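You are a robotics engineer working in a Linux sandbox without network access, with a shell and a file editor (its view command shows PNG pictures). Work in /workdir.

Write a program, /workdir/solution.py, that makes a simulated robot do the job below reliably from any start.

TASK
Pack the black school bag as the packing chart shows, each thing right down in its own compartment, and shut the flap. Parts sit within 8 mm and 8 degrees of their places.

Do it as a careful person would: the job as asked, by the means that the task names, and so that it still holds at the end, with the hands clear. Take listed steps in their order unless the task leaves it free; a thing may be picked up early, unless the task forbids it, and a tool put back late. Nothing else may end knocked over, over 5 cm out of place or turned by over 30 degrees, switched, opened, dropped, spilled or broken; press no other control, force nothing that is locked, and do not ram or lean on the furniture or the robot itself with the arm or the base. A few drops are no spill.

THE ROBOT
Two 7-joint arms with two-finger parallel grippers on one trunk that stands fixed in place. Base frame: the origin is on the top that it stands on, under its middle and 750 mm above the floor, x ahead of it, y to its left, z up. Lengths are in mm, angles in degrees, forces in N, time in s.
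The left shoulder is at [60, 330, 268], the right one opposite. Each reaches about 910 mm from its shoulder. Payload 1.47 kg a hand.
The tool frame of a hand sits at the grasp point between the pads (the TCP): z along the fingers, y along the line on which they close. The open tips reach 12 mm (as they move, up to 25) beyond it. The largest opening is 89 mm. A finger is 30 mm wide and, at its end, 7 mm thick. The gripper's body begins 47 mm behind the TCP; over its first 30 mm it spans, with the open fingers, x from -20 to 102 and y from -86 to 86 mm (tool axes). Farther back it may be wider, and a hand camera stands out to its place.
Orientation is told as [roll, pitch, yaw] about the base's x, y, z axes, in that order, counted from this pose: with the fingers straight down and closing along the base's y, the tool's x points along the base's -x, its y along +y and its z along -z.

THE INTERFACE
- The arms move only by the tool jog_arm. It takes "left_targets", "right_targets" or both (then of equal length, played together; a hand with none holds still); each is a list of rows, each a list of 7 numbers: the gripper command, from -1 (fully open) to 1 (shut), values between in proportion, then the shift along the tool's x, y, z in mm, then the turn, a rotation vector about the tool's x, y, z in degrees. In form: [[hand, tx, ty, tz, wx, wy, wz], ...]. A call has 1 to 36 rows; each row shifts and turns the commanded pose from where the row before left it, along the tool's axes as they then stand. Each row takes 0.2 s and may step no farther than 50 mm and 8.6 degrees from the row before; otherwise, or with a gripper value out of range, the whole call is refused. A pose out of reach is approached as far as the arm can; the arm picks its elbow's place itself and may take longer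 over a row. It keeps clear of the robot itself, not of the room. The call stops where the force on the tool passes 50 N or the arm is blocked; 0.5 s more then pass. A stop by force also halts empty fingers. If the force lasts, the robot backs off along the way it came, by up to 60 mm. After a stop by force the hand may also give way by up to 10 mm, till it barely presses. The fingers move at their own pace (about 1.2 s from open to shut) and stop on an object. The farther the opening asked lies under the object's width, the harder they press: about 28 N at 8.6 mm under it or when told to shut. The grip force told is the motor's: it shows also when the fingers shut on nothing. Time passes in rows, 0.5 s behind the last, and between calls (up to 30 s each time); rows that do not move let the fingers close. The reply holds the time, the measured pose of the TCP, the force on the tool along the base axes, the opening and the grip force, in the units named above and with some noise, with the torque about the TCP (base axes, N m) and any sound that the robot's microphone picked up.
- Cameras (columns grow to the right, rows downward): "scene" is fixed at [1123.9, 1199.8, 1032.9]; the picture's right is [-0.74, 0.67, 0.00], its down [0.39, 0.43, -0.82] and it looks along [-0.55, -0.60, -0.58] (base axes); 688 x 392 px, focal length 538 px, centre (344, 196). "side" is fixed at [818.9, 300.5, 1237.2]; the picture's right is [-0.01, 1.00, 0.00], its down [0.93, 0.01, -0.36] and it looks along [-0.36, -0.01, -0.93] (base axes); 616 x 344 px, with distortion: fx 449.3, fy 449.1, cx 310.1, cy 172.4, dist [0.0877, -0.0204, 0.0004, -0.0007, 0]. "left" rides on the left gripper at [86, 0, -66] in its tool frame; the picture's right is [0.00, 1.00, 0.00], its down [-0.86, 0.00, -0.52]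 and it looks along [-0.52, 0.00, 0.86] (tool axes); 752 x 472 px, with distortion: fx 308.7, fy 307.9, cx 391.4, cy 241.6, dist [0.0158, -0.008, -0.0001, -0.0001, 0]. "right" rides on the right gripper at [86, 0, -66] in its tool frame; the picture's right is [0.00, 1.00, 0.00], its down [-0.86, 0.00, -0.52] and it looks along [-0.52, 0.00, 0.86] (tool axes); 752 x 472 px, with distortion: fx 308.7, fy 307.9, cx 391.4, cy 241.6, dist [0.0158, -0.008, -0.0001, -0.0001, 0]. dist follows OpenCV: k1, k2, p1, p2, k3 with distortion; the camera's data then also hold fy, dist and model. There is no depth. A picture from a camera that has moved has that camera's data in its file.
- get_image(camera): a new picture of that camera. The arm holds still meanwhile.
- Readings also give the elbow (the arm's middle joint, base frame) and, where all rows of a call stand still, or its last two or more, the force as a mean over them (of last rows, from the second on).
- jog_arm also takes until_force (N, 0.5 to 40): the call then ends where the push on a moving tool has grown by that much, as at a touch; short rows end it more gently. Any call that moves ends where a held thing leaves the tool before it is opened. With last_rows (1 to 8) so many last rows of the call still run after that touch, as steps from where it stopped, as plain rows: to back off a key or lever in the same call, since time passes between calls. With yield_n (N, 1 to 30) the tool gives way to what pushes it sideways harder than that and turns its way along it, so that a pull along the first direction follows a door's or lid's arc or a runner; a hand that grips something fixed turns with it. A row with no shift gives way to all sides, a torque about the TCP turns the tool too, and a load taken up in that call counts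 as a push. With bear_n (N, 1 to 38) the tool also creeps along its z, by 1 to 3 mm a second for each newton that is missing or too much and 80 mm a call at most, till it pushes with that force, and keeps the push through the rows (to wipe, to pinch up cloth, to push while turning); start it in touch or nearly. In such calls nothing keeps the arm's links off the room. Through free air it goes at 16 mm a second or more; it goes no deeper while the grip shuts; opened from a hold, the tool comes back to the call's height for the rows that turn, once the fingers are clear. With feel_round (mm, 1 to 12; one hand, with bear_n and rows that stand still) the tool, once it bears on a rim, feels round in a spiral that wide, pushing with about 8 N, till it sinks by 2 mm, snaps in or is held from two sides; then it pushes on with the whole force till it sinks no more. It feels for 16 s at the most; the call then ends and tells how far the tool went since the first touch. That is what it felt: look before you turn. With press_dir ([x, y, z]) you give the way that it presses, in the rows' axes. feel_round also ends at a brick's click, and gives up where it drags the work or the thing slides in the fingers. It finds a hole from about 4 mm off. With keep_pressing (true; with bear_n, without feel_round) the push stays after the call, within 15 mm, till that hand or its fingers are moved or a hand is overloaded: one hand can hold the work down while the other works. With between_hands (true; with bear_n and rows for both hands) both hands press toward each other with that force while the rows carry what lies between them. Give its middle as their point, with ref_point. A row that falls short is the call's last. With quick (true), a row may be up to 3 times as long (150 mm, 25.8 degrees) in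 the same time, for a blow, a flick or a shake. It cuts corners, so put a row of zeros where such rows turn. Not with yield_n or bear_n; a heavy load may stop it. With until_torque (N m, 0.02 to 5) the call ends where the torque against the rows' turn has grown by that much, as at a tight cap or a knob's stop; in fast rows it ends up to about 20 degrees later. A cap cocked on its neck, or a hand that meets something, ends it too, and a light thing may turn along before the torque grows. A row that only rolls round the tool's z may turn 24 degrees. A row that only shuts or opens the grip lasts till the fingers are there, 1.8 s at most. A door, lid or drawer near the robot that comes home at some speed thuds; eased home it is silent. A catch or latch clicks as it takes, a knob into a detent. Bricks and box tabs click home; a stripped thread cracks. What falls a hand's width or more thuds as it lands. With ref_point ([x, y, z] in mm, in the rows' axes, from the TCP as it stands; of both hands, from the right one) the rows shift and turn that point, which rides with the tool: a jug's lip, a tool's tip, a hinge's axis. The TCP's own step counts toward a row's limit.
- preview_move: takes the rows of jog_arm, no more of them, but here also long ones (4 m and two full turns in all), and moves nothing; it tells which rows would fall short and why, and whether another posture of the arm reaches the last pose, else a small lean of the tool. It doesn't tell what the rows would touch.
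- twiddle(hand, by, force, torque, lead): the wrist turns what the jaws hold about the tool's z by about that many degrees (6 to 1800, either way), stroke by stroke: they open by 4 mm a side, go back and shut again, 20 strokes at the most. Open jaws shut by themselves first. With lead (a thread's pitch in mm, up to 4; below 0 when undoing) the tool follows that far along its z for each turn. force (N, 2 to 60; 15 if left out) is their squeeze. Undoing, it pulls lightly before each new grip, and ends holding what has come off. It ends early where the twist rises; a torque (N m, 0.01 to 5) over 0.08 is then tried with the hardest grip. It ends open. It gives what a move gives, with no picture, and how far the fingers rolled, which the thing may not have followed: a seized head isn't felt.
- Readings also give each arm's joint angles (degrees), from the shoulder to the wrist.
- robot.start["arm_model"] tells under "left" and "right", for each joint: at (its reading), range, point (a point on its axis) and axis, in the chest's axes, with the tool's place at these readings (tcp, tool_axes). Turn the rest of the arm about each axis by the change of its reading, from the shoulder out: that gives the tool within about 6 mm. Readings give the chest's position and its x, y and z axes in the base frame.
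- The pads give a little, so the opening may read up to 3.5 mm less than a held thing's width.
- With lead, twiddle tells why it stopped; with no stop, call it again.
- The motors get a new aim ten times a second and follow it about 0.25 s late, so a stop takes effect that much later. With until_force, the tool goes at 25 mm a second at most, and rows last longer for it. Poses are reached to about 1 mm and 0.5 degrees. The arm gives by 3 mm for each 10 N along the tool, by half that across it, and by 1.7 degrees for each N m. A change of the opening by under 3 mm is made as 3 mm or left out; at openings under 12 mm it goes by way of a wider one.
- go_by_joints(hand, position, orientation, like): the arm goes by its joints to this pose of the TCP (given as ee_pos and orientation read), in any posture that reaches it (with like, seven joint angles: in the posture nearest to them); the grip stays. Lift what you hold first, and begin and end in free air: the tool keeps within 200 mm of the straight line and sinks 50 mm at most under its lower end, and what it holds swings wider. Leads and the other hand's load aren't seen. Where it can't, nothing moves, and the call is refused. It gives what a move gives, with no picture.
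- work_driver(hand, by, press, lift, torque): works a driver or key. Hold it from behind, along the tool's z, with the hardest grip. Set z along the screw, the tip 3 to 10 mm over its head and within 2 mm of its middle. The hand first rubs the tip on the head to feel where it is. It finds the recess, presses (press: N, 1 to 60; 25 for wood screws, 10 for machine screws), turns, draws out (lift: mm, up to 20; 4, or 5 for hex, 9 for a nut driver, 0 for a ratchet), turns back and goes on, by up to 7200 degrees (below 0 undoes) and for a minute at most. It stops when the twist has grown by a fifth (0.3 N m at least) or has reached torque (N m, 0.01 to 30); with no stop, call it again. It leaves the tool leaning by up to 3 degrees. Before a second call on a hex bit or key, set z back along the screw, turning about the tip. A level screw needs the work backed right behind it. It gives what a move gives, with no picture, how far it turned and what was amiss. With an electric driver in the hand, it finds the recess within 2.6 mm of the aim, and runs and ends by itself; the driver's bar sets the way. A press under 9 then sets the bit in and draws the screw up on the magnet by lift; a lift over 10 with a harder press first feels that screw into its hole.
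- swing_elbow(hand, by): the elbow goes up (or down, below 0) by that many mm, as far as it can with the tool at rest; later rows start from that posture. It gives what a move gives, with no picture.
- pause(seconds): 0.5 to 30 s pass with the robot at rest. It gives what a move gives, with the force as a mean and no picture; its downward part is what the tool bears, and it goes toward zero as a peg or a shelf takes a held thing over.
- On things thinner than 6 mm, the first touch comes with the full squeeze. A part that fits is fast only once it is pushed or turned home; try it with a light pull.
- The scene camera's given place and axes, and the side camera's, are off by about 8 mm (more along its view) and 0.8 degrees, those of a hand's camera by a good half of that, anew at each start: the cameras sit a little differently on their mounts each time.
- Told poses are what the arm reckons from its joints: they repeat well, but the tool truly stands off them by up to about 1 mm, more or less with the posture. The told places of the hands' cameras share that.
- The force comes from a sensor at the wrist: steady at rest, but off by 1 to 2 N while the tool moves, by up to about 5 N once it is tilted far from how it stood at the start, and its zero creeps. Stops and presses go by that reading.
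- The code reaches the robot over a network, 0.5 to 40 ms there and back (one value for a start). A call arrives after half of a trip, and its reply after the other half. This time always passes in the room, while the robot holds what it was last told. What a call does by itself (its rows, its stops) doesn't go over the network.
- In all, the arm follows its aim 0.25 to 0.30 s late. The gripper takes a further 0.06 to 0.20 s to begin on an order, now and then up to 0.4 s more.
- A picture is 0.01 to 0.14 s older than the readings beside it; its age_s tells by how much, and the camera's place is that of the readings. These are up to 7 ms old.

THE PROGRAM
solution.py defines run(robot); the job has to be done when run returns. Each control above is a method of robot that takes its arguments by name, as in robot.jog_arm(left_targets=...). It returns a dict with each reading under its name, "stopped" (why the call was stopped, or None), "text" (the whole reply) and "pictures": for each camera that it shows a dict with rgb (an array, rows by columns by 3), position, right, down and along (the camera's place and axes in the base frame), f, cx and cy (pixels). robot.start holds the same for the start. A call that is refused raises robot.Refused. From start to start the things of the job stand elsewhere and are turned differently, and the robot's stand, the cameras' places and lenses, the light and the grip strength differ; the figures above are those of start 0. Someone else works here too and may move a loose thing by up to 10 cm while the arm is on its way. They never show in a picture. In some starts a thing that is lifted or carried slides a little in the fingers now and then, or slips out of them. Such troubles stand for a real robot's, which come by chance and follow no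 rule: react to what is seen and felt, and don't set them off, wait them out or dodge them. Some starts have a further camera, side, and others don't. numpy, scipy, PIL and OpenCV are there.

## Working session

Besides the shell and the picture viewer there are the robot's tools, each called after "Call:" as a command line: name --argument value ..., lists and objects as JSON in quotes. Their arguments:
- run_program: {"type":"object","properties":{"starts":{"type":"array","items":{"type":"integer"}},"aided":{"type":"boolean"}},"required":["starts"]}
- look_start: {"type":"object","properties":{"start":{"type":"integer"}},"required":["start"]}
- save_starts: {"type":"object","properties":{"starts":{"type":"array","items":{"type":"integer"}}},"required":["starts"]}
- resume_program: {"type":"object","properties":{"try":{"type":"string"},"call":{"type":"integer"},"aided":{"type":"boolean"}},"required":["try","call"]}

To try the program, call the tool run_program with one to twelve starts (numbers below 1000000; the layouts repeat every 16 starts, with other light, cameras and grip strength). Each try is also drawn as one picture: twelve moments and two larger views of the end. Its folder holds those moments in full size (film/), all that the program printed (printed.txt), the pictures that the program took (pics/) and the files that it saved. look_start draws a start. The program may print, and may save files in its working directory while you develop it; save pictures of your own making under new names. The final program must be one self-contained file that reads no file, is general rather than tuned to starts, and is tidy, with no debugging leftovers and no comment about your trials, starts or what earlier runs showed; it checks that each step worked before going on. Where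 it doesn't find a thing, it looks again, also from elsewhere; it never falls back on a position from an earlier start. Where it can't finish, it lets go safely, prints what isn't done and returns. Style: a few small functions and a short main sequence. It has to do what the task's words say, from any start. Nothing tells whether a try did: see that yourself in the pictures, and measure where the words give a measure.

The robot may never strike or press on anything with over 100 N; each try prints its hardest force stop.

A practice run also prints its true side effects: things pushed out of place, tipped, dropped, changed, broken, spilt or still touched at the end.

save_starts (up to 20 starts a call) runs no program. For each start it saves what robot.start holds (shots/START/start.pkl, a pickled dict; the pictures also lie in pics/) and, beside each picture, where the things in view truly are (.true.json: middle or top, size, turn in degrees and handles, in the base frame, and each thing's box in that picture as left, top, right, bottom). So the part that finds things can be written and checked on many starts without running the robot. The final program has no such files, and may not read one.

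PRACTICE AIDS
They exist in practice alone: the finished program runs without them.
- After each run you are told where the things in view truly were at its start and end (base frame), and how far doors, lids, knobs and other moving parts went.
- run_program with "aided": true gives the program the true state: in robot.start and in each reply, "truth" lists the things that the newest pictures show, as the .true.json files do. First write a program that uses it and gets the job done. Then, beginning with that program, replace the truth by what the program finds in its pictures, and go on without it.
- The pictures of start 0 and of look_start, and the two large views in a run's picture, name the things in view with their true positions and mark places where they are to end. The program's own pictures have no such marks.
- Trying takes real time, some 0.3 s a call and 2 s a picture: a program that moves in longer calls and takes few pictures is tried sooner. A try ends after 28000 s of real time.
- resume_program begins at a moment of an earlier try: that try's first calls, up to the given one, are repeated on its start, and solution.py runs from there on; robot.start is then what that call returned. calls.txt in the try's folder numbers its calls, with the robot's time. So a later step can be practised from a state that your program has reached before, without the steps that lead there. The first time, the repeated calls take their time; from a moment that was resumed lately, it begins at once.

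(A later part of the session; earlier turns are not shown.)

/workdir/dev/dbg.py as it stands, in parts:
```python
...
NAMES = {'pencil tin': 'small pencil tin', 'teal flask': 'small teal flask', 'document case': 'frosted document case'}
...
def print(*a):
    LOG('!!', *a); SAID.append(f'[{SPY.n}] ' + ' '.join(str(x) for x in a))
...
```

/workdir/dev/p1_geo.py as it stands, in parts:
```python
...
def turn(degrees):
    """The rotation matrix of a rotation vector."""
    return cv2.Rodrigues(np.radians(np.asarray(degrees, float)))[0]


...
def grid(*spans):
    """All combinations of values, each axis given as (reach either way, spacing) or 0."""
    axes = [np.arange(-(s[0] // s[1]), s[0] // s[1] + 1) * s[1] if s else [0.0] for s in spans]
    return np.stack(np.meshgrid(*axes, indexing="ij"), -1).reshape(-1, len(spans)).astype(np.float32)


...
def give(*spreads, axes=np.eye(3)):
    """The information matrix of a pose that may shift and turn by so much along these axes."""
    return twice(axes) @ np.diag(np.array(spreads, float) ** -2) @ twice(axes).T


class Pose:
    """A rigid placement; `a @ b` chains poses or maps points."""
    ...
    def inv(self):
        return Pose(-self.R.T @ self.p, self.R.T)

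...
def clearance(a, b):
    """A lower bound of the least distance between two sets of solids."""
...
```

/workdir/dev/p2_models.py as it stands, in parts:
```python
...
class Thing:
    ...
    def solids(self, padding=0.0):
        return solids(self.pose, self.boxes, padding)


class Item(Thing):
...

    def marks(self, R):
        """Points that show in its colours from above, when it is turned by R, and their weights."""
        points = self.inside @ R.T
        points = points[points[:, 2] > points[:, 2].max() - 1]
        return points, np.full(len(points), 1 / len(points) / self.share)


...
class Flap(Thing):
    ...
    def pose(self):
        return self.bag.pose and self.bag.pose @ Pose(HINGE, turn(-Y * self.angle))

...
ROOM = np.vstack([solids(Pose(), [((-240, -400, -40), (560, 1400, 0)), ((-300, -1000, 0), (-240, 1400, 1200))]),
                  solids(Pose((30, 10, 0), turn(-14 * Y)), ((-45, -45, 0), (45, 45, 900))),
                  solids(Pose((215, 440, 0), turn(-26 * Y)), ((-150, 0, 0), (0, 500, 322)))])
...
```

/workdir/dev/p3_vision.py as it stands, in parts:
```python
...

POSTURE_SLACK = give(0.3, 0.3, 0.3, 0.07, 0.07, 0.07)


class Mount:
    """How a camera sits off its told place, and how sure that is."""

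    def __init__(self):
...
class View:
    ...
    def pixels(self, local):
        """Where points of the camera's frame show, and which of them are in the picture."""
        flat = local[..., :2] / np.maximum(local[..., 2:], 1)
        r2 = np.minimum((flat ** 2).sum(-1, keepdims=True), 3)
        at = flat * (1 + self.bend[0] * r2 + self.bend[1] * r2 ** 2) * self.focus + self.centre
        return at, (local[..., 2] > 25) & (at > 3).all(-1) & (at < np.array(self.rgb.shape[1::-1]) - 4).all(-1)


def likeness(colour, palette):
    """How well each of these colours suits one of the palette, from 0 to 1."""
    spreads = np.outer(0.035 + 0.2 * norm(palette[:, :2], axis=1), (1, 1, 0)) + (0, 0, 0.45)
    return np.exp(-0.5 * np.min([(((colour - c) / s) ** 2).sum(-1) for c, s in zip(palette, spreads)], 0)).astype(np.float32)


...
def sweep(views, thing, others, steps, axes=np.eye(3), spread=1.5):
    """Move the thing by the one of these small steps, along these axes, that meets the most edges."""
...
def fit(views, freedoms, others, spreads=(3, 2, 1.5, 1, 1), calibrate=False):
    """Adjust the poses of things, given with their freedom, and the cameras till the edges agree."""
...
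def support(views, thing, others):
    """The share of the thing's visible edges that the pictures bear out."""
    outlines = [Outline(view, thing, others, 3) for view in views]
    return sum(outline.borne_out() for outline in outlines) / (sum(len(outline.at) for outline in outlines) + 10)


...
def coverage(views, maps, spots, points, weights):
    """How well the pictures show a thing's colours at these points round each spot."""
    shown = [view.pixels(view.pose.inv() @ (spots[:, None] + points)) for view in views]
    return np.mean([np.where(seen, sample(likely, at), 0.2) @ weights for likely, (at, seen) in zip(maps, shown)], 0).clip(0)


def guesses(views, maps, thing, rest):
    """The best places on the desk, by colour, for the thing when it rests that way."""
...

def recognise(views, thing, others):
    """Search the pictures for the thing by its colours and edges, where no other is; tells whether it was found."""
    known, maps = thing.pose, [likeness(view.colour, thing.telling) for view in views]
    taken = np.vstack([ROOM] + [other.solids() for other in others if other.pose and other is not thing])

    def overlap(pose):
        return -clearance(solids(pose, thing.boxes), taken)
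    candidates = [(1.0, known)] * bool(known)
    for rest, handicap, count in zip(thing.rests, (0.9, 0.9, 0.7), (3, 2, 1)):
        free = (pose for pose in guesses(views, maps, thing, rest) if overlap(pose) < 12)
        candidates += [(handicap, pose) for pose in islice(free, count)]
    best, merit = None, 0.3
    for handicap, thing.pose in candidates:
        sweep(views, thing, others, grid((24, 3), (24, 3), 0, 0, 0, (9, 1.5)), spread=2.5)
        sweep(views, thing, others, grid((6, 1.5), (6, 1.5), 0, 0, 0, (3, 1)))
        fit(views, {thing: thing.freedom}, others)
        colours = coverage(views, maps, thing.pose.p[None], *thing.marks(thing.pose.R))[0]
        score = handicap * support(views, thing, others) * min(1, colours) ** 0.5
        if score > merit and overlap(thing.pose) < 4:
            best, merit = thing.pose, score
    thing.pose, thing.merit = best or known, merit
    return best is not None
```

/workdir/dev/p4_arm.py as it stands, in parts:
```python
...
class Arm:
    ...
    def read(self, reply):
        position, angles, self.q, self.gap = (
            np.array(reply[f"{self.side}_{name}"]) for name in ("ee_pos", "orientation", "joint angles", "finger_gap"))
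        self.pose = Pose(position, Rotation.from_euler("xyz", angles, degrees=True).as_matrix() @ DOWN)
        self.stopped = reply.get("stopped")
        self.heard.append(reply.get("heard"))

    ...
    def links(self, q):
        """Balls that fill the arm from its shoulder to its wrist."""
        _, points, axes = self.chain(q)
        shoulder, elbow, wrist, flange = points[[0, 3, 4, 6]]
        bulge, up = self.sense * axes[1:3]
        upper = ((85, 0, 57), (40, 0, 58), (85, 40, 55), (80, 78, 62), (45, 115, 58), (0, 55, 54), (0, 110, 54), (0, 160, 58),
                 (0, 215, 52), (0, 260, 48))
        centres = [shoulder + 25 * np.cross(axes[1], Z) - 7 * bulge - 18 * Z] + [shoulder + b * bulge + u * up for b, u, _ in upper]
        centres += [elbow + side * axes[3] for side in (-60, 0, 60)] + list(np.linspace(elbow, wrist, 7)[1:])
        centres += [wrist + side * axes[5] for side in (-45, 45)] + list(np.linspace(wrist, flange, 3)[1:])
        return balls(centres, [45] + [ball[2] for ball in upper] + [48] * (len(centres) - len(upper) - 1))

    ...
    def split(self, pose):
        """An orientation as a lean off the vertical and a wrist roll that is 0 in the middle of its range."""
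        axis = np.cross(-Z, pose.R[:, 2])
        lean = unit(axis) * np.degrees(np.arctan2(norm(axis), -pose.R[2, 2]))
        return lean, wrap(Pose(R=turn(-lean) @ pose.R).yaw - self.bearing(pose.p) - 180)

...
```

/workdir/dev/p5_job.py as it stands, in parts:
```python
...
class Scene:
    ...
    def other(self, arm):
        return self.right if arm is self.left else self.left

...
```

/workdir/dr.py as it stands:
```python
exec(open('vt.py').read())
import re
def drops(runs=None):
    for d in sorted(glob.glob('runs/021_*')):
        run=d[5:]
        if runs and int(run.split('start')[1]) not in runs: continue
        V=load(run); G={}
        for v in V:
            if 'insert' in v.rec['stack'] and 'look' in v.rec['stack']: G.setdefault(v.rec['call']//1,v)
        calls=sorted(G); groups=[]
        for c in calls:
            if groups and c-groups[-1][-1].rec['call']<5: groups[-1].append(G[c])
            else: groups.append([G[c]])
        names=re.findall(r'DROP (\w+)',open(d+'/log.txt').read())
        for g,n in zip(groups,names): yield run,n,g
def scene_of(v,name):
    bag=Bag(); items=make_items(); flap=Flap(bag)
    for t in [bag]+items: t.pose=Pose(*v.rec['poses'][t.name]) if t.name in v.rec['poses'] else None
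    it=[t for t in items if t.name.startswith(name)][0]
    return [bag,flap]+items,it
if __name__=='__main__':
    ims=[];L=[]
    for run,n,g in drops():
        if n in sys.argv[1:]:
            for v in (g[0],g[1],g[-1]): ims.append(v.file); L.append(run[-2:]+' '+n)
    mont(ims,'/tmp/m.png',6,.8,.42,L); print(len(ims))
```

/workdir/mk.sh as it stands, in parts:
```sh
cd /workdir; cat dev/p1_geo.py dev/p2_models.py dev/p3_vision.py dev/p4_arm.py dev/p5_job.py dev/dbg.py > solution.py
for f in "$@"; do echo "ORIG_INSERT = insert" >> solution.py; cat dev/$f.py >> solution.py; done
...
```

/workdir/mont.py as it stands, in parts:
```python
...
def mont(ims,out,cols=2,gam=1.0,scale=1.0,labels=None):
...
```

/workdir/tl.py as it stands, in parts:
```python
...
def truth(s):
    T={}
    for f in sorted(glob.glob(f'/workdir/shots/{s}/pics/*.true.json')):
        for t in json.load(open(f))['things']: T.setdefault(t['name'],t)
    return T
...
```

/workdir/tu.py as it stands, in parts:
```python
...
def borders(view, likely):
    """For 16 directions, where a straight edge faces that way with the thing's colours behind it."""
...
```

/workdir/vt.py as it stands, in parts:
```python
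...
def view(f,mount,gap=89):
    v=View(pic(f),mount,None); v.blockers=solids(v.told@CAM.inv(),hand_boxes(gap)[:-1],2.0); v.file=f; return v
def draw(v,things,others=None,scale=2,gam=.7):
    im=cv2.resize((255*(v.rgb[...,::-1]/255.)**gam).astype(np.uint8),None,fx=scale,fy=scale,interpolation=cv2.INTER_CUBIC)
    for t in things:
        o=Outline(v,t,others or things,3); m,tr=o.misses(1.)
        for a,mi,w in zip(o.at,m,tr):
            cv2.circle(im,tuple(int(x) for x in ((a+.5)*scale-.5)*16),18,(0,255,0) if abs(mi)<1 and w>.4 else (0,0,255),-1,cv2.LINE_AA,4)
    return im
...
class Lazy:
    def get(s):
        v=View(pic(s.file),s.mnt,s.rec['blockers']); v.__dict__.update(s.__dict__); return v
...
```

View /tmp/m.png

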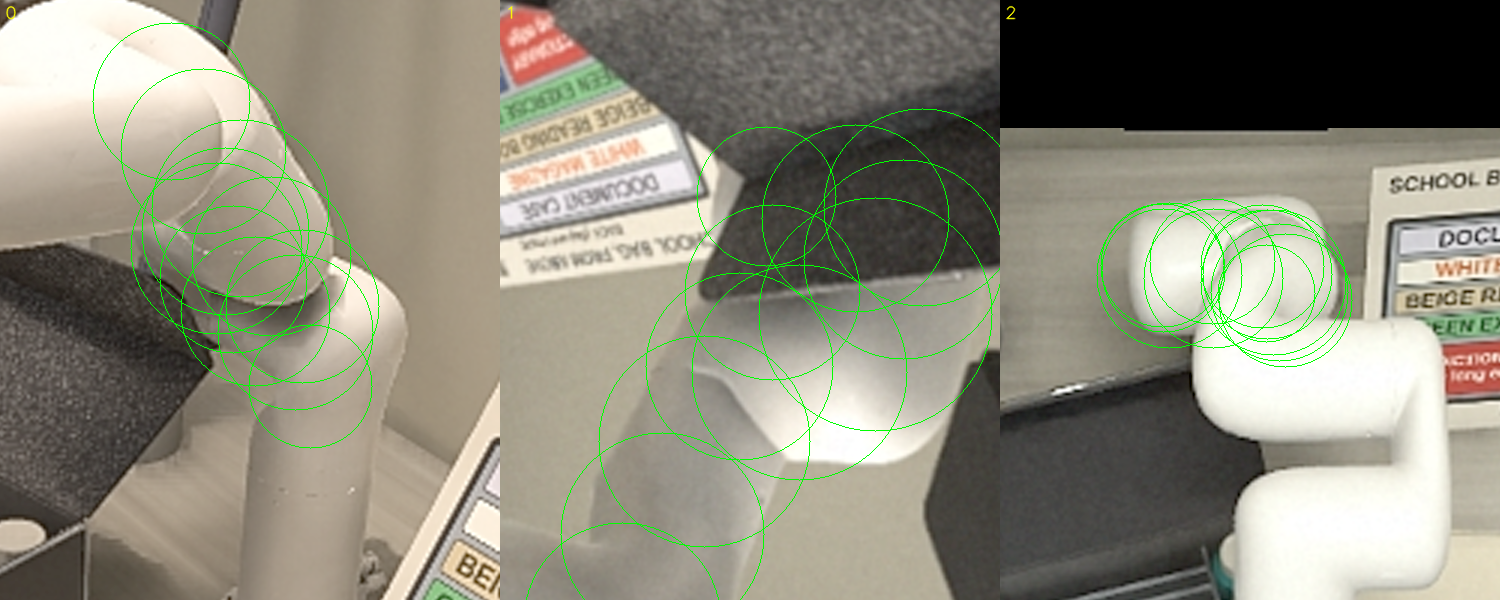

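```bash
cd /workdir && cp -r dev dev_022 && python - <<'E'
s=open('dev/p4_arm.py').read()
s=s.replace("(45, 115, 58), (0, 55, 54), (0, 110, 54)","(45, 115, 68), (0, 55, 54), (0, 110, 64)")
open('dev/p4_arm.py','w').write(s)

s=open('dev/p3_vision.py').read()
a=s.index('def recognise(')
s=s[:a]+'''def borders(view, likely, angle):
    """A half-size map of the straight edges that face this way and have the likely colours behind them."""
    c, s = np.cos(angle), np.sin(angle)
    across, along = (norm(a * view.slopes[0] + b * view.slopes[1], axis=2) for a, b in ((c, s), (-s, c)))
    crisp = (across - 2 * along).clip(0) ** 2
    within, beyond = (np.roll(likely, (round(k * s), round(k * c)), (0, 1)) for k in (4, -4))
    edges = cv2.dilate(np.float32(crisp / (crisp + 3) * within ** 0.5 * (1 - 0.8 * beyond)), np.ones((3, 3)))
    stroke = cv2.line(np.zeros((17, 17)), *[(round(8 - k * s), round(8 + k * c)) for k in (8, -8)], 1)
    return cv2.filter2D(edges, -1, stroke / stroke.sum())[::2, ::2] ** 2


def rim_scores(view, table, half, places, turns):
    """How well the rims of a slab at many poses lie on the borders, which the table holds for 16 directions."""
    corners, axes = half * [(0, 1, 1), (0, -1, 1), (0, -1, -1), (0, 1, -1)], turns.as_matrix()
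    rims = np.linspace(corners, np.roll(corners, -1, 0), 13, axis=1)[:, 1::2]
    eye, middles = (view.pose.p - places)[:, None] @ axes, rims.mean(1)
    facing = np.sign(eye[..., :1])
    outermost = -facing * np.sign(((eye - middles) * middles).sum(-1, keepdims=True)) * half * X
    points = places[:, None, None] + (rims + outermost[:, :, None]) @ axes.swapaxes(1, 2)[:, None]
    at, seen = view.pixels(view.pose.inv() @ points)
    run = (at[:, :, -1] - at[:, :, 0]) * facing
    way = np.rint(np.arctan2(run[..., :1], -run[..., 1:]) * 8 / np.pi).astype(int)
    column, row = np.moveaxis((at / 2 + 0.5).astype(int) * seen[..., None], -1, 0)
    return (np.where(seen, table[way, row, column], 0.1).mean(2) * np.minimum(1, norm(run, axis=2) / 50)).mean(1)


def tumbles(views, maps, thing, middle):
    """The likeliest poses of the thing at any height and slant round that spot, bred from random ones."""
    spots = grid((216, 12), (216, 12), (108, 12)) + np.r_[middle[:2], 120]
    coloured = coverage(views, [cv2.dilate(likely, np.ones((31, 31))) for likely in maps], spots, np.zeros((1, 3)), [1])
    sharp = [[borders(view, likely, way * np.pi / 8) for way in range(16)] for view, likely in zip(views, maps)]
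    dice = np.random.default_rng(0)
    places, turns = dice.choice(spots[np.argsort(-coloured)[:3000]], 12000), Rotation.random(12000, dice)
    for reach, size in ((30, 19), (22, 13), (16, 9), (11, 7), (8, 5), (5, 3), (3, 1)):
        tables = [np.array([cv2.GaussianBlur(cv2.dilate(m, np.ones((size, size))), (0, 0), size / 3) for m in ms]) for ms in sharp]
        scores = np.zeros(len(places))
        for spread in [0] + [reach] * (3 + 50 // reach):
            shift, twist = dice.normal(0, spread, (2, len(places), 3))
            trial = places + shift / 2.5, Rotation.from_rotvec(twist / 4, degrees=True) * turns
            new = sum(rim_scores(view, table, thing.size / 2, *trial) for view, table in zip(views, tables))
            better = new >= scores
            places[better], turns[better], scores[better] = trial[0][better], trial[1][better], new[better]
        fittest = np.argsort(-scores)[:len(scores) // 2]
        places, turns = places[fittest], turns[fittest]
    poses = [Pose(*pair) for pair in zip(places, turns.as_matrix())]
    while poses:
        yield from thing.likes(poses[0])[:2 if thing.round else 1]
        poses = [pose for pose in poses if not any(pose.near(like, 20, 14) for like in thing.likes(poses[0]))]


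def recognise(views, thing, others, fallen_near=None):
    """Search the pictures for the thing by its colours and edges, where no other is; tells whether it was found."""
    known, maps = thing.pose, [likeness(view.colour, thing.telling) for view in views]
    taken = np.vstack([ROOM] + [other.solids() for other in others if other.pose and other is not thing])

    def overlap(pose):
        return -clearance(solids(pose, thing.boxes), taken)
    candidates = [(1.0, LEVEL, known)] * bool(known)
    for rest, handicap, count in zip(thing.rests, (0.9, 0.9, 0.7), (3, 2, 1)):
        free = (pose for pose in guesses(views, maps, thing, rest) if overlap(pose) < 12)
        candidates += [(handicap, LEVEL, pose) for pose in islice(free, count)]
    if fallen_near is not None:
        free = (pose for pose in tumbles(views, maps, thing, fallen_near) if overlap(pose) < 12)
        candidates += [(0.9, ANYHOW, pose) for pose in islice(free, 6)]
    best, merit = None, 0.3
    for handicap, (coarse, fine, looseness), thing.pose in candidates:
        sweep(views, thing, others, coarse, spread=2.5)
        sweep(views, thing, others, fine)
        fit(views, {thing: thing.freedom / looseness}, others)
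        colours = coverage(views, maps, thing.pose.p[None], *thing.marks(thing.pose.R))[0]
        score = handicap * support(views, thing, others) * min(1, colours) ** 0.5
        if score > merit and overlap(thing.pose) < 4:
            best, merit = thing.pose, score
    thing.pose, thing.merit = best or known, merit
    return best is not None
'''
s=s.replace('''POSTURE_SLACK = give(0.3, 0.3, 0.3, 0.07, 0.07, 0.07)
''','''POSTURE_SLACK = give(0.3, 0.3, 0.3, 0.07, 0.07, 0.07)

# Coarse and fine trial steps, and the looseness of the fit, for a thing that rests level and for one that may not.
LEVEL = grid((24, 3), (24, 3), 0, 0, 0, (9, 1.5)), grid((6, 1.5), (6, 1.5), 0, 0, 0, (3, 1)), 1
ANYHOW = grid(*[(10, 5)] * 3, *[(5, 2.5)] * 3), grid(*[(4, 2)] * 3, *[(2, 1)] * 3), 30
''')
open('dev/p3_vision.py','w').write(s)

s=open('dev/p2_models.py').read()
s=s.replace('''    def marks(self, R):
        """Points that show in its colours from above, when it is turned by R, and their weights."""
''','''    def likes(self, pose):
        """The pose and those in which a box would look the same, the least turned from where it was seen first."""
        poses = [pose @ Pose(R=turn(180 * axis)) for axis in (0 * X, X, Y, Z)]
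        return sorted(poses, key=lambda like: -np.trace(like.R.T @ (self.pose or Pose()).R * (1, 1, 3)))

    def marks(self, R):
        """Points that show in its colours from above, when it is turned by R, and their weights."""
''')
open('dev/p2_models.py','w').write(s)
E
cat > tu2.py <<'E'
import sys; ARG=sys.argv[1:]; sys.argv=['x']
exec(open('dr.py').read().split("if __name__")[0])
ims=[];L=[]
for run,n,g in drops():
    if n not in ARG[1:] and run[-2:] not in ARG[1:]: continue
    V=[v.get() for v in g[:int(ARG[0])]]; things,it=scene_of(g[-1],n); T=g[-1].truth[NAMES.get(it.name,it.name)]
    known=it.pose; out=[]
    for near in (None,known.p):
        t0=time.time(); it.pose=known; ok=recognise(V,it,things,near)
        out.append('%d %.2f sup %.2f e%.0f tilt %.0f t%.0f'%(ok,it.merit,support(V,it,things),norm(it.pose.p-T['centre']),np.degrees(np.arccos(it.pose.R[2,2])),time.time()-t0))
    print(run[-2:],n,len(V),T['tilt'],' | '.join(out),flush=True)
    for v in V[:2]: ims.append(draw(v,[it],things,1)); L.append(run[-2:])
mont(ims,'/tmp/m.png',6,1,.42,L)
E
(OMP_NUM_THREADS=1 timeout 560 python tu2.py 4 white pencil docume green beige red > /tmp/a.txt 2>&1 &  OMP_NUM_THREADS=1 timeout 560 python tu2.py 4 teal flower > /tmp/b.txt 2>&1; wait); cat /tmp/a.txt /tmp/b.txt
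```

```text
48 white 4 83 0 0.30 sup 0.16 e138 tilt 0 t9 | 0 0.30 sup 0.16 e138 tilt 0 t18
49 pencil 4 13 0 0.30 sup 0.39 e54 tilt 0 t1 | 1 0.32 sup 0.40 e8 tilt 21 t9
51 docume 4 90 0 0.30 sup 0.13 e151 tilt 0 t2 | 1 0.68 sup 0.80 e3 tilt 91 t12
52 green 4 90 0 0.30 sup 0.19 e167 tilt 0 t0 | 0 0.30 sup 0.19 e167 tilt 0 t10
54 beige 3 79 0 0.30 sup 0.10 e147 tilt 0 t1 | 0 0.30 sup 0.10 e147 tilt 0 t5
55 red 4 95 0 0.30 sup 0.16 e90 tilt 0 t0 | 1 0.49 sup 0.88 e3 tilt 85 t7
55 docume 4 90 0 0.30 sup 0.20 e114 tilt 0 t4 | 1 0.50 sup 0.65 e2 tilt 90 t13
56 beige 4 37 0 0.30 sup 0.22 e89 tilt 0 t4 | 1 0.41 sup 0.74 e2 tilt 37 t11
57 docume 4 90 0 0.30 sup 0.16 e149 tilt 0 t2 | 0 0.30 sup 0.16 e149 tilt 0 t11
58 white 4 20 0 0.30 sup 0.08 e18 tilt 0 t8 | 1 0.58 sup 0.66 e2 tilt 19 t15
59 green 4 0 1 0.75 sup 0.84 e2 tilt 0 t2 | 1 0.75 sup 0.72 e2 tilt 0 t9
61 docume 4 90 0 0.30 sup 0.13 e86 tilt 0 t4 | 1 0.51 sup 0.70 e3 tilt 90 t12
62 beige 4 63 0 0.30 sup 0.17 e108 tilt 0 t4 | 0 0.30 sup 0.17 e108 tilt 0 t10
48 teal 4 100 0 0.30 sup 0.12 e110 tilt 2 t1 | 0 0.30 sup 0.11 e110 tilt 2 t9
51 flower 4 87 1 0.36 sup 0.70 e3 tilt 90 t3 | 1 0.36 sup 0.65 e3 tilt 90 t10
52 teal 4 98 0 0.30 sup 0.12 e133 tilt 1 t1 | 0 0.30 sup 0.13 e133 tilt 1 t9
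54 flower 4 90 1 0.51 sup 0.58 e5 tilt 90 t5 | 1 0.51 sup 0.59 e5 tilt 90 t12
56 flower 4 90 1 0.58 sup 0.57 e10 tilt 90 t3 | 1 0.58 sup 0.64 e10 tilt 90 t10
57 flower 4 90 1 0.57 sup 0.68 e9 tilt 90 t4 | 1 0.57 sup 0.64 e9 tilt 90 t10
58 flower 4 86 1 0.60 sup 0.66 e5 tilt 90 t4 | 1 0.59 sup 0.66 e5 tilt 90 t10
59 flower 4 87 1 0.35 sup 0.61 e2 tilt 90 t3 | 1 0.33 sup 0.57 e2 tilt 90 t10
61 teal 4 98 1 0.32 sup 0.37 e90 tilt 90 t1 | 0 0.30 sup 0.11 e139 tilt 0 t7
62 flower 4 87 1 0.30 sup 0.56 e2 tilt 90 t3 | 1 0.30 sup 0.54 e2 tilt 90 t10
```

```bash
cd /workdir && cat > tu3.py <<'E'
import sys; ARG=sys.argv[1:]; sys.argv=['x']
exec(open('dr.py').read().split("if __name__")[0])
ims=[];L=[]
for run,n,g in drops():
    if run[-2:]+n[0] not in ARG[1:]: continue
    V=[v.get() for v in g[:int(ARG[0])]]; things,it=scene_of(g[-1],n); T=g[-1].truth[NAMES.get(it.name,it.name)]
    known=it.pose; maps=[likeness(v.colour,it.telling) for v in V]; out=[]; best=(0,)
    for pose in list(islice(tumbles(V,maps,it,known.p),4)):
        it.pose=pose; e0=norm(pose.p-T['centre']); ov=lambda: [(o.name[:3],round(-clearance(it.solids(),o.solids()))) for o in things if o.pose and o is not it and clearance(it.solids(),o.solids())<-2]+[(k,round(-clearance(it.solids(),ROOM[k:k+1]))) for k in range(4) if clearance(it.solids(),ROOM[k:k+1])<-2]
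        sweep(V,it,things,ANYHOW[0],spread=2.5); sweep(V,it,things,ANYHOW[1]); fit(V,{it:it.freedom/30},things)
        su=support(V,it,things); best=max(best,(su,it.pose),key=lambda b:b[0])
        out.append('e%.0f>%.0f s%.2f c%.2f %s'%(e0,norm(it.pose.p-T['centre']),su,coverage(V,maps,it.pose.p[None],*it.marks(it.pose.R))[0],ov()))
    print(run[-2:],n,' | '.join(out),flush=True); it.pose=best[1]
    for v in V[:4]: ims.append(draw(v,[it],things,1)); L.append(run[-2:])
mont(ims,'/tmp/m.png',4,1,.55,L)
E
OMP_NUM_THREADS=1 timeout 560 python tu3.py 4 48w 49p 52g 57d 62b 48t 52t 56f
```

```text
48 teal e23>5 s0.47 c1.55 [(0, 14)] | e23>5 s0.47 c1.55 [(0, 14)] | e28>12 s0.35 c1.57 [(0, 27)] | e28>16 s0.29 c1.57 [(0, 35)]
48 white e13>12 s0.60 c0.36 [] | e59>58 s0.45 c0.15 [('doc', 29)] | e62>62 s0.36 c0.12 [('doc', 9)] | e10>2 s0.74 c0.66 []
49 pencil e3>2 s0.74 c0.79 [('gre', 4)] | e23>27 s0.57 c0.62 [('gre', 9)] | e24>25 s0.41 c0.84 [('gre', 8)] | e30>33 s0.40 c0.81 [('gre', 24)]
52 teal e26>8 s0.33 c1.57 [(0, 30)] | e26>8 s0.34 c1.57 [(0, 31)] | e31>18 s0.29 c1.57 [(0, 38)] | e31>11 s0.51 c1.56 [(0, 23), (3, 48)]
52 green e9>3 s0.91 c0.17 [(2, 5)] | e13>3 s0.91 c0.17 [(2, 5)] | e13>3 s0.91 c0.17 [(2, 5)] | e26>5 s0.72 c0.14 [(0, 8)]
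56 flower e27>18 s0.34 c0.14 [(0, 37)] | e40>29 s0.42 c0.76 [] | e36>26 s0.36 c1.03 [(0, 35)] | e21>26 s0.33 c0.63 [(0, 51)]
57 docume e4>2 s0.84 c0.76 [(0, 3), (2, 13)] | e19>2 s0.84 c0.73 [(0, 3), (2, 13)] | e26>14 s0.61 c0.75 [(2, 13)] | e14>2 s0.84 c0.78 [(0, 3), (2, 13)]
62 beige e14>2 s0.81 c0.65 [('whi', 5)] | e20>2 s0.81 c0.65 [('whi', 5)] | e18>12 s0.43 c0.52 [('whi', 5)] | e54>53 s0.36 c0.12 [('whi', 26), ('doc', 13)]
```

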